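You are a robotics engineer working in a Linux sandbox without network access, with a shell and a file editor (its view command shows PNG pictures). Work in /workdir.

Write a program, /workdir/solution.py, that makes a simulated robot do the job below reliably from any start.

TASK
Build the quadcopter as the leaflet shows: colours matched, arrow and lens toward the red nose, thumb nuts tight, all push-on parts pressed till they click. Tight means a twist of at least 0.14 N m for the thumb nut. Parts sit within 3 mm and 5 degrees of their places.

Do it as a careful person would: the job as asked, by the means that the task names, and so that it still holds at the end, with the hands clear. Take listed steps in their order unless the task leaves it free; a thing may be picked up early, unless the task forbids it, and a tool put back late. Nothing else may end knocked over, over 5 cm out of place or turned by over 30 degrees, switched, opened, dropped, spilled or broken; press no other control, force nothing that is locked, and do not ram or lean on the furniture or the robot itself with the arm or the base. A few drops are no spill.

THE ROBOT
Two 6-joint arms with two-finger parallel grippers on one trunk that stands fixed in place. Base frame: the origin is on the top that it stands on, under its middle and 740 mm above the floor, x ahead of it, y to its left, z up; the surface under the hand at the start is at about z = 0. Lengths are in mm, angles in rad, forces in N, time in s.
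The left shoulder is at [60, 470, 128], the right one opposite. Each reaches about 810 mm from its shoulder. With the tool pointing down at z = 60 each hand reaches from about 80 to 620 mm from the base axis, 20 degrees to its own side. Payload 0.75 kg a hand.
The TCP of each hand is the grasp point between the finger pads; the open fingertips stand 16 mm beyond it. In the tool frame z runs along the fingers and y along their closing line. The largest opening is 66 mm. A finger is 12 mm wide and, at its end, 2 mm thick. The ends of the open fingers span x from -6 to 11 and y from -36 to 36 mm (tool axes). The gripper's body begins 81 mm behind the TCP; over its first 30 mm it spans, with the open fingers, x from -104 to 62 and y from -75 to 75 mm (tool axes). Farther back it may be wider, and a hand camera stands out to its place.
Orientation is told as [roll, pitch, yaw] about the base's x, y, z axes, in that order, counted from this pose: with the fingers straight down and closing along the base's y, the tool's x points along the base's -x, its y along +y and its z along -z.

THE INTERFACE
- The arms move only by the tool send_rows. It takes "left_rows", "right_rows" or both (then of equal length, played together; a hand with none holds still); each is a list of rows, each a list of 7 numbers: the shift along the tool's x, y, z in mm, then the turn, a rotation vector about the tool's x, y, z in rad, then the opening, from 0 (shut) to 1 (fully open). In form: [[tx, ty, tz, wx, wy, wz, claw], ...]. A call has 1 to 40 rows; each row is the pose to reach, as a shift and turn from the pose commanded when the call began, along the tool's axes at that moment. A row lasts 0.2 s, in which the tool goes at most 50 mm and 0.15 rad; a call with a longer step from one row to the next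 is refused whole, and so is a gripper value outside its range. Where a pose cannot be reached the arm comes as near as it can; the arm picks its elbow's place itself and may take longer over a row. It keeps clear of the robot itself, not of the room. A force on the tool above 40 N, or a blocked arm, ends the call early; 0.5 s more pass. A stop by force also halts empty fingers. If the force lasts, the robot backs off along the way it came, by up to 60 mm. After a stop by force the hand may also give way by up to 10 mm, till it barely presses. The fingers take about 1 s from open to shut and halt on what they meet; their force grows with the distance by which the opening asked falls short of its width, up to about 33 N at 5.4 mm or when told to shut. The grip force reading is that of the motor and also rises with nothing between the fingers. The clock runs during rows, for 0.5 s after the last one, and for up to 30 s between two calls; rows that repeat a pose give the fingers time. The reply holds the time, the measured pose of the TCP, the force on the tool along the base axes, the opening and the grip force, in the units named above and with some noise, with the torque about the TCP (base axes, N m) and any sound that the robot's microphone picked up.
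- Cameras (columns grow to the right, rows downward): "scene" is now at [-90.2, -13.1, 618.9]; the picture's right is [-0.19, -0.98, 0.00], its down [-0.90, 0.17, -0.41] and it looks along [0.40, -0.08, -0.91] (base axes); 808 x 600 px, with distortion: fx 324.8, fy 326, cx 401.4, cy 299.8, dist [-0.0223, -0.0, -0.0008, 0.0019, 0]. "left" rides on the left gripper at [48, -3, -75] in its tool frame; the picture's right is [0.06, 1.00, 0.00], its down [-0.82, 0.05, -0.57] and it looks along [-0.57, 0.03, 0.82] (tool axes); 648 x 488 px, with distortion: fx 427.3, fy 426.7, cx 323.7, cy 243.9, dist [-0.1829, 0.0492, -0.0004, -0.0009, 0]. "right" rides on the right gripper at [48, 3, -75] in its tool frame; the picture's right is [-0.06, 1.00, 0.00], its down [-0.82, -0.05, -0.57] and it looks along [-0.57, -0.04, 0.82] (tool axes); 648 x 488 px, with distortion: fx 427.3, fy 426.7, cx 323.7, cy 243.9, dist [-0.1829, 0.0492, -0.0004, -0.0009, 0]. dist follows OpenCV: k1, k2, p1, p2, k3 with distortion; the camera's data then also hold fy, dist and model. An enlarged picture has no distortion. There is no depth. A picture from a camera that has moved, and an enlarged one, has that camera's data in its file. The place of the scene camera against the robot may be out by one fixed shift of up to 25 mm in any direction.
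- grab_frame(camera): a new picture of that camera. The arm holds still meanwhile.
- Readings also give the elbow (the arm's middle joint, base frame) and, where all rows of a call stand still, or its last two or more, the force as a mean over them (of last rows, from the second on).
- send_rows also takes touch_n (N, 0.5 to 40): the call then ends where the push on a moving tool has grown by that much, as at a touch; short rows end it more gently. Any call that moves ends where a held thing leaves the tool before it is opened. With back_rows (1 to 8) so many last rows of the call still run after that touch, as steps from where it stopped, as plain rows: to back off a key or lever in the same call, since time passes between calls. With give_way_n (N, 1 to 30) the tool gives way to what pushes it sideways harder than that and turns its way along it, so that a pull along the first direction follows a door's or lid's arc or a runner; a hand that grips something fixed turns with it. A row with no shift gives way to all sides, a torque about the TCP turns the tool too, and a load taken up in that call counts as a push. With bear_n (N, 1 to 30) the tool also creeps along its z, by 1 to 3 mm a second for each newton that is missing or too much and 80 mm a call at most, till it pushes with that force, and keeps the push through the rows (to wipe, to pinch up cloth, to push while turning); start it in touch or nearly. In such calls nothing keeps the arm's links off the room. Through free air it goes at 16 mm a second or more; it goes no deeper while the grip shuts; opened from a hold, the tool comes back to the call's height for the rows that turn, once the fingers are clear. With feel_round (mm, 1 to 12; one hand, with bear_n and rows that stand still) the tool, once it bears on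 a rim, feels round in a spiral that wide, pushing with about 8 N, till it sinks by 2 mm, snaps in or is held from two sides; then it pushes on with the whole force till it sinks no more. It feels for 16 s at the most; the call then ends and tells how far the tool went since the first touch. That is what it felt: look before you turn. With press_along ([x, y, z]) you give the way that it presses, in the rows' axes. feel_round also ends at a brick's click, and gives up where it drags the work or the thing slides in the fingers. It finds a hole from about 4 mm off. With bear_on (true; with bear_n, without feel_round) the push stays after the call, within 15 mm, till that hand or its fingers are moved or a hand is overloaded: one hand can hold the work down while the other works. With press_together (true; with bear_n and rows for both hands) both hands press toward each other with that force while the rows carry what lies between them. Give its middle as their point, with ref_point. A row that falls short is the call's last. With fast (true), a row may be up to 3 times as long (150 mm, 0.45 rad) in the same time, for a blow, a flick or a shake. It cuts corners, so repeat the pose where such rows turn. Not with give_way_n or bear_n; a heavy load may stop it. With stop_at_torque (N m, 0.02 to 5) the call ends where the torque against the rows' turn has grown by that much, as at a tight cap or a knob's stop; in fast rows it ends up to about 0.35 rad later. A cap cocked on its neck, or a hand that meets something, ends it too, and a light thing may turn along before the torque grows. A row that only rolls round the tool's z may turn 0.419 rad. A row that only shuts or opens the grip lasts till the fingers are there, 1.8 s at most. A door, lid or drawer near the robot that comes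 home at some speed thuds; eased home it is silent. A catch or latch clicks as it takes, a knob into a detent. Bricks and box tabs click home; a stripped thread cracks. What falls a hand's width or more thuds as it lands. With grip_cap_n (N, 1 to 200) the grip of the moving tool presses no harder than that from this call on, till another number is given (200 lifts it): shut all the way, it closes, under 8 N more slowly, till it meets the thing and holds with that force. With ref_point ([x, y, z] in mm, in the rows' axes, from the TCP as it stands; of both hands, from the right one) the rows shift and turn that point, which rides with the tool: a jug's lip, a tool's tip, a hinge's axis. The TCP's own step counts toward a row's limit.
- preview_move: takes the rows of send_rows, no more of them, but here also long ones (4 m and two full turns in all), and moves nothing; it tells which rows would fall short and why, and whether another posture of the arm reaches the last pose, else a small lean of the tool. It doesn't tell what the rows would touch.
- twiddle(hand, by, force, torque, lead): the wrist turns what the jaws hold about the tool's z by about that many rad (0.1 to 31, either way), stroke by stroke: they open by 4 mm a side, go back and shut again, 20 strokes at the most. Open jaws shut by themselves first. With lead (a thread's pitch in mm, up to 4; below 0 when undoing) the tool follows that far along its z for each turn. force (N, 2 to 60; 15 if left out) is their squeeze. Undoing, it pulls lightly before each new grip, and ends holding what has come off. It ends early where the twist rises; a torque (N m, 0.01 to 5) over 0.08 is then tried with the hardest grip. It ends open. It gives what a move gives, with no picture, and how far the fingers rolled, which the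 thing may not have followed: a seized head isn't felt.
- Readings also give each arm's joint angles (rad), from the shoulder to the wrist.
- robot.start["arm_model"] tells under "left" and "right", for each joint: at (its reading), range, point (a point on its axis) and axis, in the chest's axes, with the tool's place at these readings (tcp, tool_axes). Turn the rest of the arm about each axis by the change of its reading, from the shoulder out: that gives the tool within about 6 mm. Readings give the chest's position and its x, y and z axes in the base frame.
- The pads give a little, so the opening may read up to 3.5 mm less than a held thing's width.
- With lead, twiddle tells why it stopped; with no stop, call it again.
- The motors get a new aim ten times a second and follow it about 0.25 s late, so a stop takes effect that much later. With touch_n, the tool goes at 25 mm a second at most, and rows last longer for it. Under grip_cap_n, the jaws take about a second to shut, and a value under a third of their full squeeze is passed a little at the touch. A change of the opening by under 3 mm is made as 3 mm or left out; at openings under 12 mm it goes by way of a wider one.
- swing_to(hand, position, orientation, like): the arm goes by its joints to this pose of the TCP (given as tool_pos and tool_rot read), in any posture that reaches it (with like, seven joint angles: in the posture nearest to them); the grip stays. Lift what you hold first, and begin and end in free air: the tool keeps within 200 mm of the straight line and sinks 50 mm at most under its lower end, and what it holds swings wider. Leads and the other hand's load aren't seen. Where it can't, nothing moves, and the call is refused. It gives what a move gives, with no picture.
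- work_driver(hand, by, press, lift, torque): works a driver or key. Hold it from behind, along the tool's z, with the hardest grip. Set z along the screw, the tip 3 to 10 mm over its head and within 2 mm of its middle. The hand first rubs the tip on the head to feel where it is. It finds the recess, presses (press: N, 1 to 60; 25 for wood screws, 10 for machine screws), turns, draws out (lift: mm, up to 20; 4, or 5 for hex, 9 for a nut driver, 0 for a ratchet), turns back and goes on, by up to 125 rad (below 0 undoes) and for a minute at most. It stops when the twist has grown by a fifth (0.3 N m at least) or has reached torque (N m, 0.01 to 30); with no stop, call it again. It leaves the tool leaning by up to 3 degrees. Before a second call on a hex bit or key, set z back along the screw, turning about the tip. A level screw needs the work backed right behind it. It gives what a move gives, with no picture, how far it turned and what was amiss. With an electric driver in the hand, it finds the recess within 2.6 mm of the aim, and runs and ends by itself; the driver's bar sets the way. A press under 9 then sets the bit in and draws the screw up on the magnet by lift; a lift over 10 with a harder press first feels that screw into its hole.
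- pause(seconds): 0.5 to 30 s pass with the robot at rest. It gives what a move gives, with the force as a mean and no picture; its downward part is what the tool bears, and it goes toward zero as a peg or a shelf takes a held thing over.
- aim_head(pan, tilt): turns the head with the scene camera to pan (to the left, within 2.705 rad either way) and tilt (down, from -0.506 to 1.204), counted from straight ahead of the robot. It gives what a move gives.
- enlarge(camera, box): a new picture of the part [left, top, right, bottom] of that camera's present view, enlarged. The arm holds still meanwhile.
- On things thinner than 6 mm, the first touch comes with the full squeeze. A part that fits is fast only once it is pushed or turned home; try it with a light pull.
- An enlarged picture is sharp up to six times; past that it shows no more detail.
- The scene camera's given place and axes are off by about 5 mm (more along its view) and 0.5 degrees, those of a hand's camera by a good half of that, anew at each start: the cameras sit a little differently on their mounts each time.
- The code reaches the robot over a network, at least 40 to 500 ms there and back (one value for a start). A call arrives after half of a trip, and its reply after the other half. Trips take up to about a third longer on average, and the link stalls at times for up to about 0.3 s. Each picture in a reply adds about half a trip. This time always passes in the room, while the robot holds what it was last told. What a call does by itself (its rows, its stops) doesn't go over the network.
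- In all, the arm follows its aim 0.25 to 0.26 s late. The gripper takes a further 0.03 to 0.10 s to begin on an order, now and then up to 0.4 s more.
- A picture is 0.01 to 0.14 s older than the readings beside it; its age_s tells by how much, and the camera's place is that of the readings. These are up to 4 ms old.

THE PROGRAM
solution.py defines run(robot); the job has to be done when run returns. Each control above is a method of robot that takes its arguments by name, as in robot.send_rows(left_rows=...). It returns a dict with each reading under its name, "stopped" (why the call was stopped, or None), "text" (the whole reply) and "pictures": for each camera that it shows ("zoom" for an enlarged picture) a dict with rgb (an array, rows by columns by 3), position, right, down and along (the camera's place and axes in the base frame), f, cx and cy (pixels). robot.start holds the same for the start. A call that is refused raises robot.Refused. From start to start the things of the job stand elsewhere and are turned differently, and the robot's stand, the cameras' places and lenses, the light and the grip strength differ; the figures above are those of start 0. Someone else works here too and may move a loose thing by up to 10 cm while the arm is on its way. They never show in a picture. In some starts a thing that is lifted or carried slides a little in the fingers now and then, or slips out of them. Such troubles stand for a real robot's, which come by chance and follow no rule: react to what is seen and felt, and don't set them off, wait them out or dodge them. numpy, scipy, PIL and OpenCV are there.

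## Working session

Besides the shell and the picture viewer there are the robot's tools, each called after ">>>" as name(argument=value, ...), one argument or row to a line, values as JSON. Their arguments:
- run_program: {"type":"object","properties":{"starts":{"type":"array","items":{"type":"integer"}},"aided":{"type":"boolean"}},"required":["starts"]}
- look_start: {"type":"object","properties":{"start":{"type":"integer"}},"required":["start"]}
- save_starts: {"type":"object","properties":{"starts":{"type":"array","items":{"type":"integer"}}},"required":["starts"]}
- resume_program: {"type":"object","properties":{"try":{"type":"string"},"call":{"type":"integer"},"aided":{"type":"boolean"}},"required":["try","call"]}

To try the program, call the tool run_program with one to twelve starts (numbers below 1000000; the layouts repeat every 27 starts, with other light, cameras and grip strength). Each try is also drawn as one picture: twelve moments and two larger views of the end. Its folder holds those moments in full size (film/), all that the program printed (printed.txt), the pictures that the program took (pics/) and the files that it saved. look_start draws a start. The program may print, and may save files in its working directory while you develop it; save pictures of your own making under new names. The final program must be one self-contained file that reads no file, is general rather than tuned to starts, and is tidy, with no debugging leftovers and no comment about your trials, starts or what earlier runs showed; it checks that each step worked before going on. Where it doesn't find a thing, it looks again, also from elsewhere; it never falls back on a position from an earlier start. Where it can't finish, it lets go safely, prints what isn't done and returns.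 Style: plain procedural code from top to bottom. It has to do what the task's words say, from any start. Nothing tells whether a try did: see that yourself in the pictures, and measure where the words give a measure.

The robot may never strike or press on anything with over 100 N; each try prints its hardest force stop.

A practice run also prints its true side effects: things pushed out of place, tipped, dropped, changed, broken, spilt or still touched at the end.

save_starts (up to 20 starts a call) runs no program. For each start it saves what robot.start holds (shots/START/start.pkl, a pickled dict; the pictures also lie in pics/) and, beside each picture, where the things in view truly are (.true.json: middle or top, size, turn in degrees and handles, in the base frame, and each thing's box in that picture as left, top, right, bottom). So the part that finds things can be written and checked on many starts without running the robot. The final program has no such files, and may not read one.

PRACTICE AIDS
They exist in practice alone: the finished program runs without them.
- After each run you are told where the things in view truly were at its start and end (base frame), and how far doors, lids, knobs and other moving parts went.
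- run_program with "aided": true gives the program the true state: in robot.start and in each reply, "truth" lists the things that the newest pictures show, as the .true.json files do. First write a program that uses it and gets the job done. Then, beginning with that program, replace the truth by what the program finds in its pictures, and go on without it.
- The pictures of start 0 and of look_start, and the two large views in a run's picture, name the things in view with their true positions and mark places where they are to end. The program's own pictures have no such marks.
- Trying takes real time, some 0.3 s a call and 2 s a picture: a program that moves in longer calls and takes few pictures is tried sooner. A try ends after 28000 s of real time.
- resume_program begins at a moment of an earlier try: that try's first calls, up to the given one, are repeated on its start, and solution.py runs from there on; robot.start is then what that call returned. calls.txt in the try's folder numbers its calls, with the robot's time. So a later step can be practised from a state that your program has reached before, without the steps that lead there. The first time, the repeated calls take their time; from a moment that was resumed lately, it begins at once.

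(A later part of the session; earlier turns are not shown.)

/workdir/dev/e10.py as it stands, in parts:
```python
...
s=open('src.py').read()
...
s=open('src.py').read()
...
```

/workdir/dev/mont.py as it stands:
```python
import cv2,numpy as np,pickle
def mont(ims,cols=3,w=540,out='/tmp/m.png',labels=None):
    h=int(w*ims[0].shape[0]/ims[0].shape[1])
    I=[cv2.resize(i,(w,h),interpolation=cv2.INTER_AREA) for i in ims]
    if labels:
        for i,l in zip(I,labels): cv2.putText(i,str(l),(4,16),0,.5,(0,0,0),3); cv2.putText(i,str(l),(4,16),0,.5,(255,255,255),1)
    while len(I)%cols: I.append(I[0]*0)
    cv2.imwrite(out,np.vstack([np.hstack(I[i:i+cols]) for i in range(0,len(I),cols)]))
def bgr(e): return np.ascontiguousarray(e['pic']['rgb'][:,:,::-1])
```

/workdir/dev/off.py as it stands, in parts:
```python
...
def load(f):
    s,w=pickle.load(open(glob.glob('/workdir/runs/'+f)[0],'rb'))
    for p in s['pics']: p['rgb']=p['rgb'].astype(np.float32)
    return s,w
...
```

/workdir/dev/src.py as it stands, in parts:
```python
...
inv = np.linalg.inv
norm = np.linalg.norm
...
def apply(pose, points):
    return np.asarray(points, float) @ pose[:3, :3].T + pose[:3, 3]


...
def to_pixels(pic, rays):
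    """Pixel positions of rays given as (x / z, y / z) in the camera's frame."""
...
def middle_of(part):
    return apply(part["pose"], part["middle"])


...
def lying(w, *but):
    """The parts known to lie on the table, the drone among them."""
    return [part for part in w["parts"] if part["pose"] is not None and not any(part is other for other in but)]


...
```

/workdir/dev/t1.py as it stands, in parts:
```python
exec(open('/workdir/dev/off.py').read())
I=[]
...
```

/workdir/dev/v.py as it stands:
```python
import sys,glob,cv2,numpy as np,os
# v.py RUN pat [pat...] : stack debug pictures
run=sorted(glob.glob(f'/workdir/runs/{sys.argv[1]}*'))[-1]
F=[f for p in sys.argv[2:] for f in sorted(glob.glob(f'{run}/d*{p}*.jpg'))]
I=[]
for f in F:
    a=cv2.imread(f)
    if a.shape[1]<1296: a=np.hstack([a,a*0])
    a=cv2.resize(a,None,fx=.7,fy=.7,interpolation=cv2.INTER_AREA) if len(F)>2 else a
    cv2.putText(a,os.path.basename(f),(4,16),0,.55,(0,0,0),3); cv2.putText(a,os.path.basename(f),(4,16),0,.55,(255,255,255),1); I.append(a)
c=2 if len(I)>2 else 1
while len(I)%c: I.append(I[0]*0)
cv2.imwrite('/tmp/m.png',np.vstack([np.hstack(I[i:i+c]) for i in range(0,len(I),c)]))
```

```bash
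cd /workdir/dev; ls ../runs/050_start2 | grep -E "^d0(09|1[0-7])"; python v.py 050_start2 0099 0169 0120 0159; sed -n '/^\[165\]/,/^\[170\]/p' ../runs/050_start2/dbg.txt | cut -c1-300;  sed -n '/^\[9[4-9]\]/,/^\[100\]/p' ../runs/050_start2/dbg.txt | cut -c1-300; sed -n '/^\[11[0-9]\]/,/^\[122\]/p' ../runs/050_start2/dbg.txt | cut -c1-300
```

```text
d0091_down.jpg
d0095_look1.jpg
d0099_look2.jpg
d0105_look1.jpg
d0109_look2.jpg
d0120_held.jpg
d0128_lookout.jpg
d0132_look1.jpg
d0136_look2.jpg
d0146_held.jpg
d0159_down.jpg
d0165_lookout.jpg
d0169_look1.jpg
d0175_lookout.jpg
[165] ##### TIPPED purple arm down [-0.07  1.    0.07] [290.14 315.42  11.78] [('motor arm', [293.0, 317.0, 12.0], 'tilt', 93, 6.0)]
[165] ===== carry purple arm 15.0 left [290.14 315.42  11.78] [257.71 301.5 ]
[169]   match purple arm [(0.03, 96), (0.0, 21)]
[169]   match purple arm [(0.02, 78), (0.13, 1), (0.01, -96)]
[169]   match purple arm [(0.02, 91)]
[169] SETBACK the purple arm is not where it was
[175] ##### TIPPED purple arm down [-0.07  1.    0.07] [290.11 315.78  11.79] [('motor arm', [293.0, 317.0, 12.0], 'tilt', 93, 6.0)]
[175] ===== carry purple arm 15.3 left [290.11 315.78  11.79] [257.71 301.5 ]
[180]   match purple arm [(0.01, 39), (0.01, 102)]
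[180]   match purple arm [(0.29, 1)]
[180]   match purple arm [(0.01, -174)]
[180]   observe purple arm 0.48 [-0.01  1.32  1.42 -0.5   0.5  -0.61]
[180]   observe purple arm 0.77 [-0.22  0.09  0.82  0.71 -0.42 -0.01]
[184]   observe purple arm 0.5 [-0.03 -0.    0.62 -0.08  0.47 -0.29]
[192] closed 24.3 32.1 [-0.9   0.32  0.17 -0.1  -0.07  0.16]
[195] grip purple arm q 0.71 1 change [ 0.37  0.23 -0.35 -0.4   0.21  0.08] open 24.3
[197] grip purple arm q 0.73 1 change [-0.02  0.01  0.14  0.13  0.01  0.14] open 24.3
[207]   match purple arm [(0.01, 33), (0.01, 97)]
[207]   match purple arm [(0.26, 1)]
[207]   match purple arm [(0.01, -174)]
[207]   observe purple arm 0.45 [-0.18  0.62  0.77 -0.17  0.59 -0.01]
[207] ##### TIPPED purple arm down [-0.07  1.    0.07] [293.19 316.75  11.78] [('motor arm', [296.0, 316.0, 12.0], 'tilt', 93, 5.0)]
[207] ===== carry purple arm 15.1 left [293.19 316.75  11.78] [257.71 301.5 ]
[211]   match purple arm [(0.03, 80)]
[211]   match purple arm [(0.14, 0), (0.02, 71), (0.0, -62)]
[211]   match purple arm [(0.02, 77), (0.01, 129)]
[211] SETBACK the purple arm is not where it was
[217] ##### TIPPED purple arm down [-0.07  0.99  0.07] [293.54 315.39  11.75] [('motor arm', [296.0, 316.0, 12.0], 'tilt', 93, 5.0)]
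[217] ===== carry purple arm 15.3 left [293.54 315.39  11.75] [257.71 301.5 ]
[222]   match purple arm [(0.01, 34), (0.01, 102)]
[222]   match purple arm [(0.29, 1)]
[222]   match purple arm [(0.02, -175)]
[222]   observe purple arm 0.5 [-0.19  1.85  1.39 -0.21  0.61 -0.74]
[222]   observe purple arm 0.8 [-0.1   0.27  0.79  0.87 -0.34 -0.  ]
[226]   observe purple arm 0.48 [ 0.02 -0.11  0.43 -0.    0.43 -0.08]
[233] closed 24.3 33.0 [ 0.43  0.29  0.67 -0.18 -0.41 -0.1 ]
[236] grip purple arm q 0.73 1 change [0.21 0.04 0.42 0.02 0.05 0.05] open 24.3
[238] grip purple arm q 0.75 1 change [-0.    0.02  0.08  0.08 -0.03  0.08] open 24.3
[248]   match purple arm [(0.02, 26), (0.01, 101)]
[248]   match purple arm [(0.25, 1)]
[248]   match purple arm [(0.01, -174)]
[248]   observe purple arm 0.43 [-1.06  0.52  0.28 -0.26  0.45  0.42]
[248] ##### TIPPED purple arm down [-0.07  1.    0.07] [288.61 317.65  11.77] [('motor arm', [291.0, 317.0, 12.0], 'tilt', 93, 6.0)]
[248] ===== carry purple arm 15.0 left [288.61 317.65  11.77] [257.71 301.5 ]
[252]   match purple arm [(0.01, 65)]
[252]   match purple arm [(0.01, 73)]
[252]   match purple arm [(0.02, 93)]
[252] SETBACK the purple arm is not where it was
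[258] ##### TIPPED purple arm down [-0.07  1.    0.07] [289.02 316.04  11.77] [('motor arm', [291.0, 317.0, 12.0], 'tilt', 93, 6.0)]
[258] ===== carry purple arm 15.3 left [289.02 316.04  11.77] [257.71 301.5 ]
[263]   match purple arm [(0.01, 36), (0.01, 102)]
[263]   match purple arm [(0.28, 1)]
[263]   match purple arm [(0.01, -174)]
[263]   observe purple arm 0.48 [-0.2   1.89  1.56 -0.23  0.48 -0.51]
[267]   observe purple arm 0.48 [ 0.02 -0.28  0.33 -0.06  0.31  0.01]
[274] closed 24.3 33.0 [ 1.11  0.11 -0.26 -0.05 -0.57  0.09]
[277] grip purple arm q 0.71 1 change [ 0.52 -0.06  0.49  0.45  0.04 -0.04] open 24.3
[279] grip purple arm q 0.75 1 change [-0.01  0.01  0.1   0.09  0.03  0.09] open 24.3
[289]   match purple arm [(0.02, 25), (0.01, 102)]
[289]   match purple arm [(0.25, 1)]
[289]   match purple arm [(0.01, -175)]
[289]   observe purple arm 0.45 [-0.78  0.67  0.23 -0.51  0.46  0.2 ]
[289] ##### TIPPED purple arm down [-0.07  1.    0.07] [290.12 317.02  11.76] [('motor arm', [292.0, 317.0, 12.0], 'tilt', 93, 6.0)]
[289] ===== carry purple arm 15.0 left [290.12 317.02  11.76] [257.71 301.5 ]
[293]   match purple arm [(0.02, 79)]
[293]   match purple arm [(0.01, 73), (0.16, 1), (0.0, -64), (0.01, -96)]
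[293]   match purple arm [(0.03, 91)]
[293] SETBACK the purple arm is not where it was
[299] ##### TIPPED purple arm down [-0.07  1.    0.07] [290.15 315.28  11.78] [('motor arm', [292.0, 317.0, 12.0], 'tilt', 93, 6.0)]
[299] ===== carry purple arm 15.3 left [290.15 315.28  11.78] [257.71 301.5 ]
[304]   match purple arm [(0.01, 34), (0.01, 102)]
[304]   match purple arm [(0.29, 1)]
[304]   match purple arm [(0.02, -174)]
[304]   observe purple arm 0.5 [ 0.09  1.71  0.91 -0.18  0.45 -0.29]
[304]   observe purple arm 0.76 [-0.14  0.46  0.66  0.92 -0.35  0.2 ]
[308]   observe purple arm 0.49 [-0.19 -0.25  0.48 -0.17  0.47 -0.24]
[315] closed 24.6 33.2 [ 0.73  0.86  0.95 -0.14 -0.08  0.18]
[318] grip purple arm q 0.71 1 change [ 0.61 -0.05  0.45  0.07  0.18 -0.4 ] open 24.6
[320] grip purple arm q 0.74 1 change [-0.03  0.02  0.1   0.09 -0.    0.14] open 24.6
[330]   match purple arm [(0.01, 30), (0.01, 102), (0.01, 66)]
[330]   match purple arm [(0.27, 1)]
[330]   match purple arm [(0.02, -175)]
[330]   observe purple arm 0.47 [-0.53  0.73  0.56 -0.25  0.56 -0.09]
[334] ##### END purple arm down [-0.07  1.    0.07] [290.2  317.37  11.77] [('motor arm', [293.0, 317.0, 12.0], 'tilt', 93, 5.0)]
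[339]   match nut [(0.48, 3)]
[339]   observe nut 0.57 [ 0.69 -0.8   2.2  -0.25 -0.01 -1.23]
[339]   observe nut 0.58 [ 2.36 -0.35 -1.56 -0.68 -2.32  0.34]
[339]   observe purple propeller 0.68 [-1.2  -0.21  1.97  0.16  0.43 -0.31]
[343]   observe nut 0.59 [-0.33  0.32  0.08  0.25  0.28 -3.13]
[346] closed 18.4 32.7 [-0.35  0.35  1.26  0.2  -0.06  0.41]
[349] grip nut q 0.65 1 change [-0.47  0.03  0.1   0.04 -0.03  0.  ] open 18.4
[352] ##### DROPPED nut [ 350.   -140.     63.14]
[352] CHECKPOINT setback cpu 46 real 347
[365] ##### END nut down [-0.  0. -1.] [ 330.45 -107.37    6.52] []
[368]   match purple propeller [(0.74, 109)]
[368]   observe purple propeller 0.74 [ 0.59 -0.4   2.25 -0.28 -0.2  -0.24]
[368]   observe nut 0.59 [ 0.68 -0.08 -1.29  0.51  0.81 -3.68]
[368]   observe nut 0.65 [-0.05 -0.04  1.23  0.24 -0.19  0.95]
[372]   observe purple propeller 0.72 [-0.05 -0.23  0.72 -0.72  0.21 -0.07]
[378] closed 13.8 32.9 [-0.31 -0.45 -0.51 -0.43  0.11 -0.15]
[381] grip purple propeller q 0.67 1 change [-0.2  -0.01  0.3   0.02  0.2   0.19] open 13.8
[385] ##### DROPPED purple propeller [ 170.   -220.     69.75]
[385] CHECKPOINT setback cpu 48 real 380
[393] ##### TIPPED purple propeller down [-0.    1.    0.08] [  26.96 -221.21    7.59] [('propeller', [30.0, -217.0, 8.0], 'tilt', 89, 94.0)]
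[393] ===== carry purple propeller 5.3 right [  26.96 -221.21    7.59] [ 250. -200.]
[397]   match purple propeller [(0.04, 90)]
[397]   match purple propeller [(0.35, -88), (0.23, 95)]
[397]   observe purple propeller 0.47 [ 0.79 -1.17 -5.24 -0.89 -4.6   0.65]
[401]   observe purple propeller 0.55 [ 0.81 -0.67 -1.23 -1.2  -1.42  0.44]
[408] SETBACK the right hand is held up
[410] ##### TIPPED purple propeller down [-0.    1.    0.08] [  25.21 -219.03    7.61] [('propeller', [26.0, -216.0, 8.0], 'tilt', 89, 93.0)]
[410] ===== carry purple propeller 5.5 right [  25.21 -219.03    7.61] [ 110. -220.]
[414]   match purple propeller [(0.04, 72), (0.06, 41)]
[414]   match purple propeller [(0.5, -87), (0.4, 89)]
[414]   observe purple propeller 0.68 [-3.12  2.76  2.52  0.49 -2.02 -0.91]
[418]   observe purple propeller 0.62 [-0.17 -0.   -0.12  0.23 -2.55 -0.38]
[425] closed 13.5 33.7 [-0.69 -0.24  0.78  0.06 -0.06 -0.05]
[428] grip purple propeller q 0.39 15 change [ 0.26  0.04  0.45 -0.05  2.56 -0.27] open 13.5
[431] grip purple propeller q 0.7 1 change [-0.09 -0.02  0.13  0.13 -0.21  0.15] open 13.5
[441]   match purple propeller [(0.64, 89)]
[441]   match purple propeller [(0.13, -91), (0.08, 87)]
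[441]   observe purple propeller 0.69 [-0.32 -0.17  3.09 -0.22  1.64  0.03]
[444] ##### END purple propeller down [ 0.  0. -1.] [ 110.16 -221.82    8.92] [('propeller', [114.0, -219.0, 9.0], 'tilt', 0, 90.0)]
[447]   match camera [(0.92, 92)]
[447]   observe camera 0.93 [ 0.2   0.64  2.3  -0.25  0.11  0.2 ]
[447]   observe nut 0.61 [ 0.    0.78  0.26 -0.55 -0.1  -5.8 ]
[447]   observe battery 0.89 [-0.27 -0.07  0.33 -0.58  0.36 -0.33]
[451]   observe camera 0.93 [ 0.09 -0.08  0.78 -0.26  0.06 -0.13]
[457] closed 18.9 32.8 [ 0.33  0.33  0.1  -0.16  0.19 -0.22]
[460] grip camera q 0.95 1 change [ 0.09  0.06 -0.18 -0.15 -0.08  0.2 ] open 18.9
[463] ##### DROPPED camera [ 250.   -220.     64.31]
[463] CHECKPOINT setback cpu 52 real 446
[471] ##### TIPPED camera down [-1. -0. -0.] [ 245.82 -110.95   14.6 ] [('drone camera', [249.0, -109.0, 15.0], 'tilt', 90, 157.0)]
[471] ===== carry camera 16.0 right [ 245.82 -110.95   14.6 ] [ 250. -151.]
[474]   match camera [(0.2, 66), (0.14, 157)]
[474]   match camera [(0.42, 67)]
[474]   match camera [(0.25, 156), (0.13, 65)]
[474]   match camera [(0.25, 156), (0.13, 66)]
[474]   match camera [(0.19, 75), (0.17, 39)]
[474]   match camera [(0.13, 155), (0.08, 67)]
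[474] SETBACK the camera lies otherwise than it did
[476] ##### TIPPED camera down [-1.  0. -0.] [ 245.8  -112.52   14.62] [('drone camera', [249.0, -109.0, 15.0], 'tilt', 90, 157.0)]
[476] ===== carry camera 16.1 right [ 245.8  -112.52   14.62] [ 250. -151.]
[479]   match camera [(0.32, 156)]
[479]   match camera [(0.49, 66)]
[479]   match camera [(0.34, 156)]
[479]   match camera [(0.36, 156)]
[479]   match camera [(0.33, 157)]
[479]   match camera [(0.1, 156), (0.24, 66)]
[479]   observe camera 0.85 [-0.29  0.09  0.83 -0.28  0.13 -0.01]
[479]   observe nut 0.78 [-1.44 -1.92  2.02  0.28 -0.63  1.53]
[483]   observe camera 0.84 [-0.03 -0.23  0.61 -0.31  0.16 -0.11]
[490] closed 18.9 33.3 [ 0.32 -0.11  0.59 -0.2   0.04 -0.24]
[493] grip camera q 0.78 1 change [ 0.22  0.01  0.39 -0.02  0.62  0.08] open 18.9
[496] grip camera q 0.68 1 change [-0.14 -0.06  0.73 -0.04  0.36 -0.03] open 18.9
[506]   match camera [(0.26, 89)]
[506]   match camera [(0.37, -90)]
[506]   match camera [(0.24, 89)]
[506]   match camera [(0.21, 90)]
[506]   match camera [(0.25, -126)]
[506]   match camera [(0.29, 89)]
[506]   observe camera 0.84 [ 0.07 -0.18  0.23  0.33  0.05 -0.21]
[506] ##### TIPPED camera down [-1.  0. -0.] [ 250.99 -139.2    14.61] [('drone camera', [254.0, -136.0, 15.0], 'tilt', 90, 0.0)]
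[506] ===== carry camera 0.1 left [ 250.99 -139.2    14.61] [225.4 180. ]
[511]   match camera [(0.26, 89)]
[511]   match camera [(0.3, -90)]
[511]   match camera [(0.24, 89)]
[511]   match camera [(0.2, 90)]
[511]   match camera [(0.26, 175)]
[511]   match camera [(0.26, 89)]
[511]   observe camera 0.8 [-0.44  1.55  0.84  0.27 -0.17 -0.03]
[511]   observe nut 0.66 [-0.66  0.32  2.55  0.26 -1.62  1.96]
[515]   observe camera 0.76 [-0.14  0.52 -0.2   0.35 -0.04  0.1 ]
[522] closed 18.9 33.2 [ 0.7  -0.62  1.42 -0.62 -0.2   0.  ]
[525] grip camera q 0.88 1 change [-0.12  0.12  0.04  0.06 -0.01  0.02] open 18.9
[529] grip camera q 0.7 1 change [-0.11 -0.04  0.33 -0.01 -0.11 -0.04] open 18.9
[538]   match camera [(0.39, 0)]
[538]   match camera [(0.03, 1)]
[538]   match camera [(0.17, 1), (0.17, 179)]
[538]   match camera [(0.16, -176), (0.13, 6)]
[538]   match camera [(0.23, 176), (0.34, 6)]
[538]   match camera [(0.26, -177), (0.12, 4), (0.02, 111)]
[538]   observe camera 0.81 [-0.16  0.19 -0.09 -0.07  0.43 -0.03]
[542] ##### END camera down [ 0.  0. -1.] [230.01 179.58  10.99] [('drone camera', [233.0, 181.0, 11.0], 'tilt', 0, 90.0)]
[545]   match orange arm [(0.76, 117)]
[545]   observe orange arm 0.87 [ 0.07  0.12  0.34  0.3  -0.02 -0.03]
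[549]   observe orange arm 0.92 [-0.5   0.27 -0.18  0.24  0.28  0.19]
[554] closed 16.7 33.1 [ 0.66 -0.35  0.92  0.25 -0.01 -0.14]
[557] grip orange arm q 0.85 1 change [-0.31 -0.04  0.85 -0.08 -0.11  0.35] open 16.7
[560] ##### DROPPED orange arm [370.   200.    67.63]
[560] CHECKPOINT setback cpu 58 real 533
[568] ##### TIPPED orange arm down [-0.07  1.    0.07] [363.63 183.56  11.76] [('motor arm', [366.0, 185.0, 12.0], 'tilt', 93, 119.0)]
[568] ===== carry orange arm 15.1 left [363.63 183.56  11.76] [377.71 141.5 ]
[572]   match orange arm [(0.01, -34), (0.03, -171)]
[572]   match orange arm [(0.53, 114)]
[572]   match orange arm [(0.02, 167)]
[572]   observe orange arm 0.73 [-1.41 -0.11  0.29 -0.25  0.75  0.17]
[572]   observe antenna 0.67 [-1.33 -0.58  0.39 -0.   -0.15 -0.26]
[576]   observe orange arm 0.66 [-0.35 -0.14  0.   -0.26  0.5   0.15]
[584] closed 24.3 33.3 [-0.7   0.34  0.67 -0.01  0.22  0.15]
[587] grip orange arm q 0.85 1 change [ 0.43  0.14  0.08 -0.18  0.09  0.04] open 24.3
[590] grip orange arm q 0.83 1 change [ 0.12  0.    0.06  0.03 -0.07  0.04] open 24.3
[600]   match orange arm [(0.0, 8), (0.03, 74), (0.01, -39)]
[600]   match orange arm [(0.32, 0)]
[600]   match orange arm [(0.04, 163), (0.01, 76), (0.02, 111), (0.03, 124)]
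[600]   observe orange arm 0.66 [ 0.69  0.16  0.17  0.63 -0.27  0.07]
[600] ##### TIPPED orange arm down [-0.07  1.    0.07] [412.08 156.67  11.85] [('motor arm', [414.0, 158.0, 12.0], 'tilt', 93, 5.0)]
[600] ===== carry orange arm 15.0 left [412.08 156.67  11.85] [377.71 141.5 ]
[603]   match orange arm [(0.03, 80), (0.0, 5)]
[603]   match orange arm [(0.3, 0)]
[603]   match orange arm [(0.05, 169), (0.01, 91)]
[603]   observe orange arm 0.6 [-0.05  0.11  0.4   0.35 -0.1   0.11]
[607]   observe orange arm 0.59 [-0.24  0.69 -0.36  0.39 -0.11  0.17]
[617] closed 24.3 33.6 [-1.64 -0.14 -0.79  0.74  0.54 -0.2 ]
[620] grip orange arm q 0.83 1 change [ 0.37 -0.27 -1.15  0.88 -0.16  0.25] open 24.3
[622] grip orange arm q 0.86 1 change [-0.04 -0.02  0.06  0.1   0.13 -0.02] open 24.3
[631]   match orange arm [(0.03, 74), (0.0, 6)]
[631]   match orange arm [(0.33, 0)]
[631]   match orange arm [(0.05, 170), (0.02, 78), (0.02, 126)]
[631]   observe orange arm 0.64 [ 0.51 -0.    0.34  0.44 -0.25  0.28]
[631] ##### TIPPED orange arm down [-0.07  1.    0.07] [411.32 157.46  11.85] [('motor arm', [413.0, 159.0, 12.0], 'tilt', 93, 5.0)]
[631] ===== carry orange arm 15.0 left [411.32 157.46  11.85] [377.71 141.5 ]
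[634]   match orange arm [(0.02, 74), (0.0, 8)]
[634]   match orange arm [(0.31, 0)]
[634]   match orange arm [(0.05, 170), (0.03, 126), (0.01, 89)]
[634]   observe orange arm 0.6 [ 0.08  0.15  0.48  0.4  -0.1   0.2 ]
[638]   observe orange arm 0.6 [-0.64  0.81 -0.51  0.32 -0.11  0.12]
[647] closed 24.3 32.9 [ 1.07 -0.67  1.13 -0.03 -0.34 -0.14]
[650] grip orange arm q 0.84 1 change [-0.14  0.18  0.34 -0.31 -0.08  0.16] open 24.3
< truncated lines 244-955 >
...rone camera', [249.0, -109.0, 15.0], 'tilt', 90, 157.0)]
[476] ===== carry camera 16.1 right [ 245.8  -112.52   14.62] [ 250. -151.]
[479]   match camera [(0.32, 156)]
[479]   match camera [(0.49, 66)]
[479]   match camera [(0.34, 156)]
[479]   match camera [(0.36, 156)]
[479]   match camera [(0.33, 157)]
[479]   match camera [(0.1, 156), (0.24, 66)]
[479]   observe camera 0.85 [-0.29  0.09  0.83 -0.28  0.13 -0.01]
[479]   observe nut 0.78 [-1.44 -1.92  2.02  0.28 -0.63  1.53]
[483]   observe camera 0.84 [-0.03 -0.23  0.61 -0.31  0.16 -0.11]
[490] closed 18.9 33.3 [ 0.32 -0.11  0.59 -0.2   0.04 -0.24]
[493] grip camera q 0.78 1 change [ 0.22  0.01  0.39 -0.02  0.62  0.08] open 18.9
[496] grip camera q 0.68 1 change [-0.14 -0.06  0.73 -0.04  0.36 -0.03] open 18.9
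[506]   match camera [(0.26, 89)]
[506]   match camera [(0.37, -90)]
[506]   match camera [(0.24, 89)]
[506]   match camera [(0.21, 90)]
[506]   match camera [(0.25, -126)]
[506]   match camera [(0.29, 89)]
[506]   observe camera 0.84 [ 0.07 -0.18  0.23  0.33  0.05 -0.21]
[506] ##### TIPPED camera down [-1.  0. -0.] [ 250.99 -139.2    14.61] [('drone camera', [254.0, -136.0, 15.0], 'tilt', 90, 0.0)]
[506] ===== carry camera 0.1 left [ 250.99 -139.2    14.61] [225.4 180. ]
[511]   match camera [(0.26, 89)]
[511]   match camera [(0.3, -90)]
[511]   match camera [(0.24, 89)]
[511]   match camera [(0.2, 90)]
[511]   match camera [(0.26, 175)]
[511]   match camera [(0.26, 89)]
[511]   observe camera 0.8 [-0.44  1.55  0.84  0.27 -0.17 -0.03]
[511]   observe nut 0.66 [-0.66  0.32  2.55  0.26 -1.62  1.96]
[515]   observe camera 0.76 [-0.14  0.52 -0.2   0.35 -0.04  0.1 ]
[522] closed 18.9 33.2 [ 0.7  -0.62  1.42 -0.62 -0.2   0.  ]
[525] grip camera q 0.88 1 change [-0.12  0.12  0.04  0.06 -0.01  0.02] open 18.9
[529] grip camera q 0.7 1 change [-0.11 -0.04  0.33 -0.01 -0.11 -0.04] open 18.9
[538]   match camera [(0.39, 0)]
[538]   match camera [(0.03, 1)]
[538]   match camera [(0.17, 1), (0.17, 179)]
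[538]   match camera [(0.16, -176), (0.13, 6)]
[538]   match camera [(0.23, 176), (0.34, 6)]
[538]   match camera [(0.26, -177), (0.12, 4), (0.02, 111)]
[538]   observe camera 0.81 [-0.16  0.19 -0.09 -0.07  0.43 -0.03]
[542] ##### END camera down [ 0.  0. -1.] [230.01 179.58  10.99] [('drone camera', [233.0, 181.0, 11.0], 'tilt', 0, 90.0)]
[545]   match orange arm [(0.76, 117)]
[545]   observe orange arm 0.87 [ 0.07  0.12  0.34  0.3  -0.02 -0.03]
[549]   observe orange arm 0.92 [-0.5   0.27 -0.18  0.24  0.28  0.19]
[554] closed 16.7 33.1 [ 0.66 -0.35  0.92  0.25 -0.01 -0.14]
[557] grip orange arm q 0.85 1 change [-0.31 -0.04  0.85 -0.08 -0.11  0.35] open 16.7
[560] ##### DROPPED orange arm [370.   200.    67.63]
[560] CHECKPOINT setback cpu 58 real 533
[568] ##### TIPPED orange arm down [-0.07  1.    0.07] [363.63 183.56  11.76] [('motor arm', [366.0, 185.0, 12.0], 'tilt', 93, 119.0)]
[568] ===== carry orange arm 15.1 left [363.63 183.56  11.76] [377.71 141.5 ]
[572]   match orange arm [(0.01, -34), (0.03, -171)]
[572]   match orange arm [(0.53, 114)]
[572]   match orange arm [(0.02, 167)]
[572]   observe orange arm 0.73 [-1.41 -0.11  0.29 -0.25  0.75  0.17]
[572]   observe antenna 0.67 [-1.33 -0.58  0.39 -0.   -0.15 -0.26]
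[576]   observe orange arm 0.66 [-0.35 -0.14  0.   -0.26  0.5   0.15]
[584] closed 24.3 33.3 [-0.7   0.34  0.67 -0.01  0.22  0.15]
[587] grip orange arm q 0.85 1 change [ 0.43  0.14  0.08 -0.18  0.09  0.04] open 24.3
[590] grip orange arm q 0.83 1 change [ 0.12  0.    0.06  0.03 -0.07  0.04] open 24.3
[600]   match orange arm [(0.0, 8), (0.03, 74), (0.01, -39)]
[600]   match orange arm [(0.32, 0)]
[600]   match orange arm [(0.04, 163), (0.01, 76), (0.02, 111), (0.03, 124)]
[600]   observe orange arm 0.66 [ 0.69  0.16  0.17  0.63 -0.27  0.07]
[600] ##### TIPPED orange arm down [-0.07  1.    0.07] [412.08 156.67  11.85] [('motor arm', [414.0, 158.0, 12.0], 'tilt', 93, 5.0)]
[600] ===== carry orange arm 15.0 left [412.08 156.67  11.85] [377.71 141.5 ]
[603]   match orange arm [(0.03, 80), (0.0, 5)]
[603]   match orange arm [(0.3, 0)]
[603]   match orange arm [(0.05, 169), (0.01, 91)]
[603]   observe orange arm 0.6 [-0.05  0.11  0.4   0.35 -0.1   0.11]
[607]   observe orange arm 0.59 [-0.24  0.69 -0.36  0.39 -0.11  0.17]
[617] closed 24.3 33.6 [-1.64 -0.14 -0.79  0.74  0.54 -0.2 ]
[620] grip orange arm q 0.83 1 change [ 0.37 -0.27 -1.15  0.88 -0.16  0.25] open 24.3
[622] grip orange arm q 0.86 1 change [-0.04 -0.02  0.06  0.1   0.13 -0.02] open 24.3
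[631]   match orange arm [(0.03, 74), (0.0, 6)]
[631]   match orange arm [(0.33, 0)]
[631]   match orange arm [(0.05, 170), (0.02, 78), (0.02, 126)]
[631]   observe orange arm 0.64 [ 0.51 -0.    0.34  0.44 -0.25  0.28]
[631] ##### TIPPED orange arm down [-0.07  1.    0.07] [411.32 157.46  11.85] [('motor arm', [413.0, 159.0, 12.0], 'tilt', 93, 5.0)]
[631] ===== carry orange arm 15.0 left [411.32 157.46  11.85] [377.71 141.5 ]
[634]   match orange arm [(0.02, 74), (0.0, 8)]
[634]   match orange arm [(0.31, 0)]
[634]   match orange arm [(0.05, 170), (0.03, 126), (0.01, 89)]
[634]   observe orange arm 0.6 [ 0.08  0.15  0.48  0.4  -0.1   0.2 ]
[638]   observe orange arm 0.6 [-0.64  0.81 -0.51  0.32 -0.11  0.12]
[647] closed 24.3 32.9 [ 1.07 -0.67  1.13 -0.03 -0.34 -0.14]
[650] grip orange arm q 0.84 1 change [-0.14  0.18  0.34 -0.31 -0.08  0.16] open 24.3
[652] grip orange arm q 0.83 1 change [ 0.02 -0.03  0.    0.07 -0.    0.05] open 24.3
[662]   match orange arm [(0.02, 86), (0.0, 7)]
[662]   match orange arm [(0.31, 2)]
[662]   match orange arm [(0.02, 125), (0.01, 156), (0.01, 102)]
[662]   observe orange arm 0.61 [-1.33 -1.13  0.31  0.53 -0.16  2.27]
[662] ##### TIPPED orange arm down [-0.07  1.    0.07] [408.27 156.67  11.85] [('motor arm', [410.0, 158.0, 12.0], 'tilt', 93, 7.0)]
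[662] ===== carry orange arm 15.0 left [408.27 156.67  11.85] [377.71 141.5 ]
[665]   match orange arm [(0.0, 11), (0.03, 84)]
[665]   match orange arm [(0.31, 2)]
[665]   match orange arm [(0.05, 169), (0.01, 97), (0.03, 127)]
[665]   observe orange arm 0.61 [ 0.33  0.16  0.23  0.38 -0.11  0.08]
[669]   observe orange arm 0.6 [-0.63  0.54 -0.36  0.35 -0.1   0.24]
[680] closed 24.3 33.2 [-0.46 -0.77  0.22 -0.3  -0.34 -0.17]
[683] grip orange arm q 0.84 1 change [ 0.49 -0.15 -0.04  0.1   0.06  0.54] open 24.3
[685] grip orange arm q 0.81 1 change [-0.05 -0.    0.07 -0.05 -0.03 -0.01] open 24.3
[694]   match orange arm [(0.0, 8), (0.02, 77)]
[694]   match orange arm [(0.31, 0)]
[694]   match orange arm [(0.02, 160), (0.02, 80), (0.03, 123)]
[694]   observe orange arm 0.65 [ 0.33  0.29  0.38  0.54 -0.15  0.16]
[694] ##### TIPPED orange arm down [-0.07  1.    0.07] [410.72 155.89  11.84] [('motor arm', [412.0, 158.0, 12.0], 'tilt', 93, 5.0)]
[694] ===== carry orange arm 15.0 left [410.72 155.89  11.84] [377.71 141.5 ]
[697]   match orange arm [(0.02, 75), (0.0, 7)]
[697]   match orange arm [(0.3, 0)]
[697]   match orange arm [(0.02, 155), (0.01, 92), (0.03, 124)]
[697]   observe orange arm 0.61 [ 0.42  0.1   0.49  0.24 -0.22  0.19]
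[701]   observe orange arm 0.59 [-0.72  0.96 -0.3   0.32 -0.07  0.23]
[708] closed 24.3 33.3 [ 0.34 -0.11  1.09  0.01  0.1   0.11]
[711] grip orange arm q 0.83 1 change [-0.3   0.15  0.28  0.05 -0.18 -0.09] open 24.3
[713] grip orange arm q 0.83 1 change [ 0.03 -0.03  0.02  0.14  0.1   0.06] open 24.3
[722]   match orange arm [(0.01, 82), (0.0, 6)]
[722]   match orange arm [(0.32, 2)]
[722]   match orange arm [(0.03, 161), (0.02, 78), (0.02, 135)]
[722]   observe orange arm 0.62 [-1.24 -1.57  0.17  0.52 -0.22  2.26]
[722] ##### TIPPED orange arm down [-0.07  1.    0.07] [408.6  156.23  11.85] [('motor arm', [409.0, 158.0, 12.0], 'tilt', 93, 7.0)]
[722] ===== carry orange arm 15.0 left [408.6  156.23  11.85] [377.71 141.5 ]
[725]   match orange arm [(0.02, 84), (0.0, 8)]
[725]   match orange arm [(0.29, 2)]
[725]   match orange arm [(0.01, 154), (0.01, 83), (0.03, 126)]
[725]   observe orange arm 0.61 [-0.11  0.28  0.42  0.45 -0.13  0.07]
[729]   observe orange arm 0.59 [-0.56  0.45 -0.2   0.26 -0.03  0.09]
[736] closed 24.3 32.8 [-0.53 -0.08 -0.84  0.39  0.74 -0.5 ]
[739] grip orange arm q 0.83 1 change [-0.22 -0.23 -1.01  0.93 -0.12 -0.02] open 24.3
[741] grip orange arm q 0.86 1 change [-0.05 -0.01  0.03  0.02  0.05 -0.02] open 24.3
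[750]   match orange arm [(0.03, 76), (0.0, 9)]
[750]   match orange arm [(0.31, 0)]
[750]   match orange arm [(0.03, 161), (0.01, 67), (0.03, 125)]
[750]   observe orange arm 0.64 [ 1.05 -0.55 -0.16  0.48 -0.14  0.73]
[750] ##### TIPPED orange arm down [-0.07  1.    0.07] [411.35 157.32  11.82] [('motor arm', [412.0, 159.0, 12.0], 'tilt', 93, 5.0)]
[750] ===== carry orange arm 15.0 left [411.35 157.32  11.82] [377.71 141.5 ]
[753]   match orange arm [(0.03, 76), (0.0, 8)]
[753]   match orange arm [(0.32, 0)]
[753]   match orange arm [(0.01, 155), (0.01, 78), (0.03, 124)]
[753]   observe orange arm 0.61 [-0.24  0.5   0.63  0.29 -0.19  0.05]
[757]   observe orange arm 0.58 [-0.42  0.79 -0.43  0.33 -0.14  0.13]
[768] closed 24.3 32.6 [ 0.57  0.72 -1.3  -0.41 -0.61  0.11]
[771] grip orange arm q 0.82 1 change [-0.07  0.15  0.6  -0.47  0.26  0.42] open 24.3
[773] grip orange arm q 0.83 1 change [-0.   -0.03  0.02  0.11  0.07  0.03] open 24.3
[783]   match orange arm [(0.03, 84), (0.0, 5)]
[783]   match orange arm [(0.31, 2)]
[783]   match orange arm [(0.02, 151), (0.01, 73), (0.03, 125)]
[783]   observe orange arm 0.62 [ 0.27 -1.29 -0.1   0.48 -0.15  2.04]
[783] ##### TIPPED orange arm down [-0.07  1.    0.07] [410.19 156.51  11.82] [('motor arm', [410.0, 158.0, 12.0], 'tilt', 93, 7.0)]
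[783] ===== carry orange arm 15.0 left [410.19 156.51  11.82] [377.71 141.5 ]
[786]   match orange arm [(0.03, 84), (0.0, 6), (0.02, 67)]
[786]   match orange arm [(0.3, 1)]
[786]   match orange arm [(0.03, 126), (0.03, 163), (0.01, 93)]
[786]   observe orange arm 0.61 [-1.04  0.26  0.53  0.33 -0.07 -0.06]
[790]   observe orange arm 0.6 [-0.28  0.66 -0.21  0.25 -0.07  0.2 ]
[798] closed 24.3 32.6 [ 0.4  -0.21 -0.12 -0.57 -1.01  0.07]
[801] grip orange arm q 0.82 1 change [ 0.7   0.25  0.61 -0.89  0.13  0.52] open 24.3
[803] grip orange arm q 0.81 1 change [ 0.01 -0.03  0.03  0.02 -0.04  0.04] open 24.3
[813]   match orange arm [(0.03, 80), (0.0, 6)]
[813]   match orange arm [(0.31, 1)]
[813]   match orange arm [(0.05, 170), (0.01, 103), (0.02, 125)]
[813]   observe orange arm 0.63 [-0.38 -0.44  0.11  0.55 -0.13  1.54]
[813] ##### TIPPED orange arm down [-0.07  1.    0.07] [409.05 156.91  11.83] [('motor arm', [410.0, 159.0, 12.0], 'tilt', 93, 6.0)]
[813] ===== carry orange arm 15.0 left [409.05 156.91  11.83] [377.71 141.5 ]
[816]   match orange arm [(0.03, 82), (0.0, 8)]
[816]   match orange arm [(0.31, 1)]
[816]   match orange arm [(0.02, 148), (0.02, 136), (0.02, 74)]
[816]   observe orange arm 0.6 [-0.18  0.07  0.54  0.35 -0.07 -0.01]
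[820]   observe orange arm 0.55 [-0.42  0.31 -0.42  0.12 -0.04  0.26]
[829] closed 24.3 32.8 [-1.08 -0.15 -0.03 -0.15 -0.66  0.24]
[832] grip orange arm q 0.82 1 change [ 0.79  0.11  0.34 -0.38  0.28  0.51] open 24.3
[834] grip orange arm q 0.82 1 change [-0.03 -0.17  0.05  0.02  0.03  0.01] open 24.3
[844]   match orange arm [(0.02, 84), (0.0, 7)]
[844]   match orange arm [(0.32, 1)]
[844]   match orange arm [(0.01, 153), (0.02, 77), (0.03, 124)]
[844]   observe orange arm 0.64 [-0.19 -0.62  0.32  0.43 -0.18  1.31]
[844] ##### TIPPED orange arm down [-0.07  1.    0.07] [410.35 156.56  11.84] [('motor arm', [411.0, 158.0, 12.0], 'tilt', 93, 6.0)]
[844] ===== carry orange arm 15.0 left [410.35 156.56  11.84] [377.71 141.5 ]
[847]   match orange arm [(0.02, 74), (0.0, 8)]
[847]   match orange arm [(0.31, 1)]
[847]   match orange arm [(0.02, 157), (0.01, 81), (0.02, 127)]
[847]   observe orange arm 0.6 [ 0.28  0.01  0.16  0.34 -0.14  0.11]
[851]   observe orange arm 0.6 [-0.35 -0.06 -0.36  0.21 -0.12  0.13]
[858] closed 24.3 32.9 [ 1.38 -0.72  1.9  -0.27 -0.03  0.06]
[861] grip orange arm q 0.82 1 change [-0.17  0.2   0.08 -0.18 -0.19 -0.13] open 24.3
[863] grip orange arm q 0.81 1 change [ 0.   -0.04  0.04  0.09  0.14  0.02] open 24.3
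[873]   match orange arm [(0.02, 82), (0.0, 9)]
[873]   match orange arm [(0.31, 1)]
[873]   match orange arm [(0.02, 156), (0.02, 78)]
[873]   observe orange arm 0.64 [ 0.18  0.1   0.06  0.55 -0.17  0.79]
[873] ##### TIPPED orange arm down [-0.07  1.    0.07] [411.92 156.32  11.84] [('motor arm', [413.0, 158.0, 12.0], 'tilt', 93, 6.0)]
[873] ===== carry orange arm 15.0 left [411.92 156.32  11.84] [377.71 141.5 ]
[876]   match orange arm [(0.0, 8), (0.03, 71)]
[876]   match orange arm [(0.28, 1)]
[876]   match orange arm [(0.02, 159), (0.02, 125), (0.02, 83)]
[876]   observe orange arm 0.61 [ 0.74  0.67  1.33  0.14 -0.13  0.07]
[880]   observe orange arm 0.59 [-1.11  0.96 -0.41  0.36 -0.06  0.16]
[890] closed 24.3 33.5 [-0.88  0.9  -1.21 -0.1  -0.13  0.05]
[893] grip orange arm q 0.84 1 change [ 0.18 -0.06  0.13  0.12  0.23  0.36] open 24.3
[895] grip orange arm q 0.81 1 change [-0.02 -0.01  0.04  0.06  0.02  0.02] open 24.3
[904]   match orange arm [(0.04, 82), (0.0, 7)]
[904]   match orange arm [(0.31, 1)]
[904]   match orange arm [(0.01, 157), (0.01, 74), (0.03, 124)]
[904]   observe orange arm 0.62 [-1.12 -0.43  0.16  0.5  -0.11  1.51]
[904] ##### TIPPED orange arm down [-0.07  1.    0.07] [407.69 156.51  11.83] [('motor arm', [409.0, 158.0, 12.0], 'tilt', 93, 7.0)]
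[904] ===== carry orange arm 15.0 left [407.69 156.51  11.83] [377.71 141.5 ]
[907]   match orange arm [(0.0, 9), (0.03, 82)]
[907]   match orange arm [(0.3, 1)]
[907]   match orange arm [(0.03, 162), (0.01, 98), (0.03, 126)]
[907]   observe orange arm 0.6 [ 0.37  0.17  0.58  0.35 -0.11  0.09]
[911]   observe orange arm 0.6 [-0.75  0.76 -0.45  0.18 -0.06  0.2 ]
[920] closed 24.3 33.3 [0.05 0.52 0.2  0.6  0.56 0.5 ]
[923] grip orange arm q 0.85 1 change [-0.99  0.28 -0.25  0.14 -0.08 -0.55] open 24.3
[925] grip orange arm q 0.82 1 change [-0.01 -0.04  0.02  0.09 -0.02  0.05] open 24.3
[935]   match orange arm [(0.03, 72), (0.0, 7)]
[935]   match orange arm [(0.35, 0)]
[935]   match orange arm [(0.04, 164), (0.02, 69)]
[935]   observe orange arm 0.65 [ 0.25  0.22  0.36  0.55 -0.08  0.68]
[938] ##### END orange arm down [-0.07  1.    0.07] [409.86 157.7   11.84] [('motor arm', [411.0, 160.0, 12.0], 'tilt', 93, 6.0)]
[942]   match nut [(0.49, 4)]
[942]   match nut [(0.13, -16), (0.13, 170), (0.15, 10), (0.13, 32)]
[942]   match nut [(0.28, 0)]
[942]   observe nut 0.59 [ 0.08  0.22 -0.05 -0.09  0.09 -0.19]
[942]   observe controller 0.89 [-0.37  0.14 -0.16  0.21  0.55  0.35]
[946]   observe nut 0.61 [ 0.03  0.18 -0.44  0.63  0.23 -0.85]
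[950] closed 18.6 33.1 [ 0.26 -0.23  0.11  0.17 -0.4   0.19]
[953] grip nut q 0.64 1 change [-0.08 -0.   -0.06  0.01 -0.02  0.01] open 18.6
[956] ##### DROPPED nut [ 390.   -360.     51.19]
[956] CHECKPOINT setback cpu 77 real 792
[967] ##### END nut down [ 0.  0. -1.] [ 388.01 -355.15    6.52] []
```

```bash
cd /workdir/dev; cat > rg.sh <<'EOF'
#!/bin/bash
# rg.sh RUN from to [file]
awk -v a=$2 -v b=$3 '{n=substr($1,2,length($1)-2)+0; if(n>=a&&n<=b) print}' /workdir/runs/$1/${4:-dbg.txt} | cut -c1-${W:-200} | head -${N:-60}
EOF
chmod +x rg.sh
```

```text
(no output)
```

View /tmp/m.png

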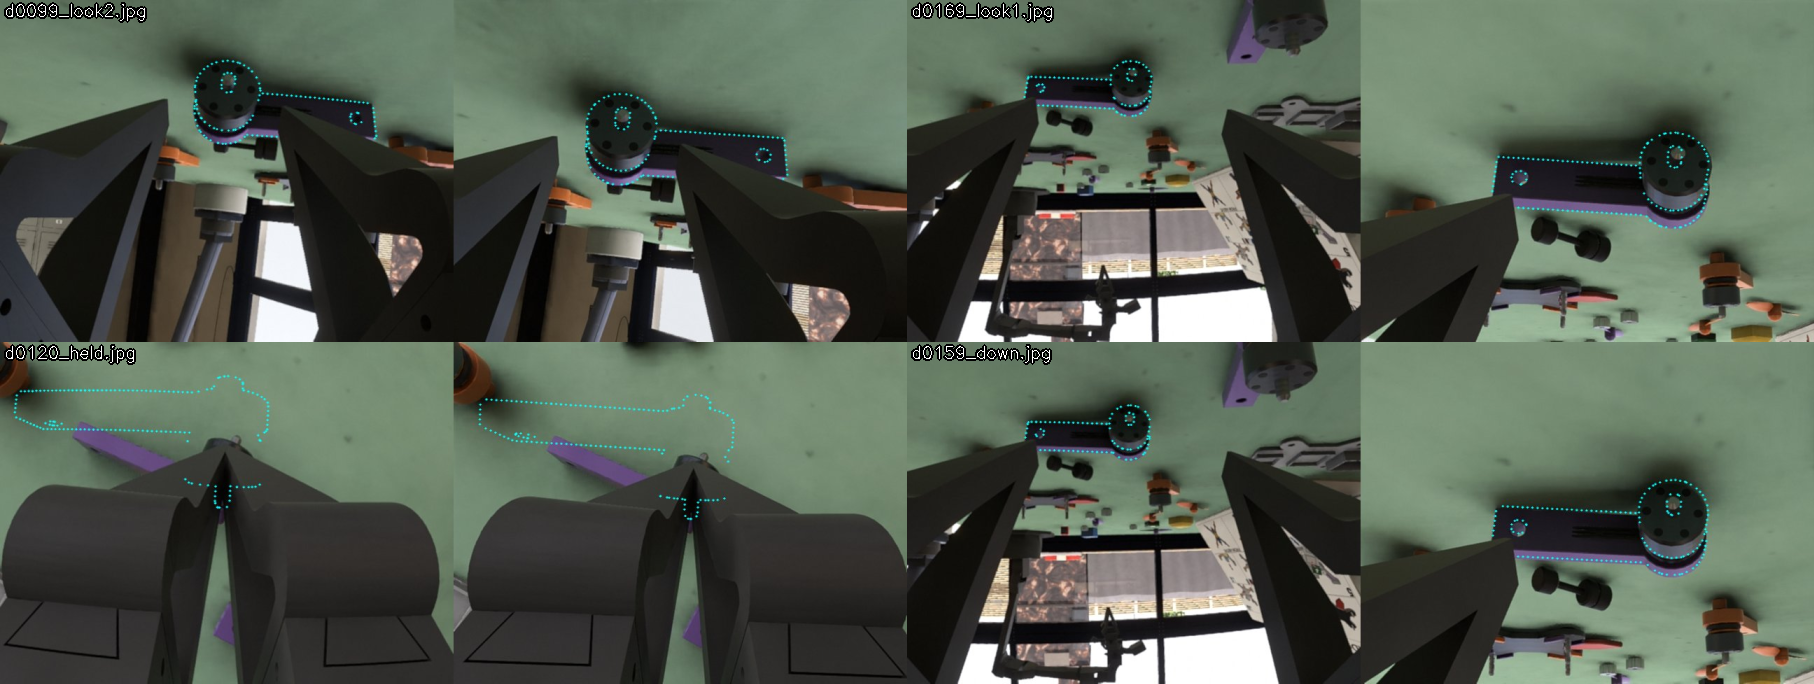

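```bash
cd /workdir/dev; python - <<'EOF'
exec(open('/workdir/dev/off.py').read())
import glob
ims=[]
for f in sorted(glob.glob('/workdir/runs/050_start*/s*_end.pkl')):
    shot,w=pickle.load(open(f,'rb'))
    pic=shot['pics'][1]; 
    # which part is centred
    c=[(norm(to_pixels(pic,(lambda s:s[:2]/s[2])(apply(inv(shot['camera']),middle_of(p))))-np.array(pic['rgb'].shape[1::-1])/2),p) for p in lying(w)]
    p=min(c,key=lambda x:x[0])[1]
    if p['kind']!='nut': continue
    I=np.ascontiguousarray(pic['rgb'][:,:,::-1].astype(np.uint8)); h,wd=I.shape[:2]
    I=cv2.resize(I[h//6:-h//6,wd//4:-wd//4],(360,360))
    cv2.putText(I,f[18:],(3,15),0,.5,(255,255,255),1); ims.append(I)
while len(ims)%4: ims.append(ims[0]*0)
cv2.imwrite('/tmp/m.png',np.vstack([np.hstack(ims[i:i+4]) for i in range(0,len(ims),4)]))
EOF
```

```text
(no output)
```

View /tmp/m.png

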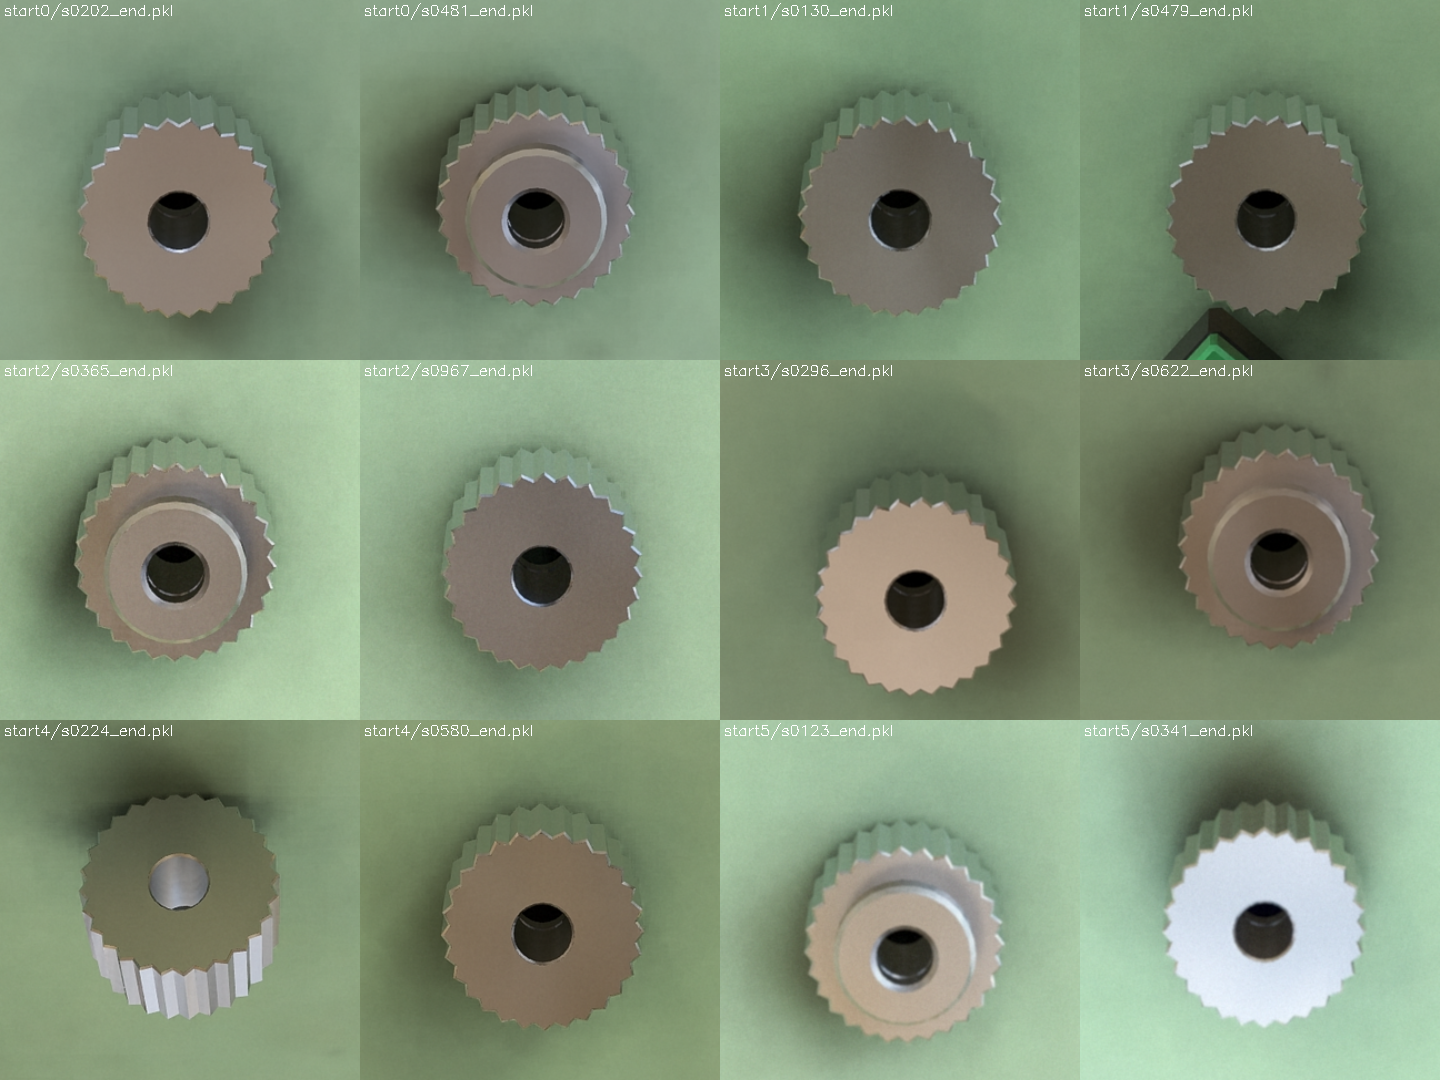

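```bash
cd /workdir/runs; for f in 04[5-9]_*/dbg.txt 03[5-9]_*/dbg.txt 04[0-4]_*/dbg.txt 050*/dbg.txt; do awk -v f=${f%/*} '/===== (carry|fetch)/{n++} /SETBACK.*(slipped|not made out in the fingers)/{print f, "pick#" n, $0}' $f; done 2>/dev/null | cut -c1-150
```

```text
045_start10 pick#17 [1225] SETBACK antenna None the antenna is not made out in the fingers
045_start10 pick#18 [1259] SETBACK antenna None the antenna is not made out in the fingers
045_start10 pick#19 [1292] SETBACK antenna None the antenna is not made out in the fingers
045_start10 pick#20 [1323] SETBACK antenna None the antenna is not made out in the fingers
045_start10 pick#21 [1355] SETBACK antenna None the antenna is not made out in the fingers
049_start37 pick#4 [96] SETBACK arm 0 the body slipped out of the fingers
049_start43 pick#7 [302] SETBACK deck None the deck slipped out of the fingers
049_start43 pick#15 [1110] SETBACK battery None the battery slipped out of the fingers
049_start53 pick#5 [201] SETBACK arm 2 the purple arm slipped out of the fingers
049_start6 pick#10 [368] SETBACK arm 3 the orange arm slipped out of the fingers
043_start11 pick#21 [1360] SETBACK antenna None the antenna is not made out in the fingers
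050_start2 pick#3 [120] SETBACK the purple arm is not made out in the fingers
050_start3 pick#4 [164] SETBACK the purple arm slipped out of the fingers
050_start3 pick#26 [553] SETBACK the orange arm slipped out of the fingers
```

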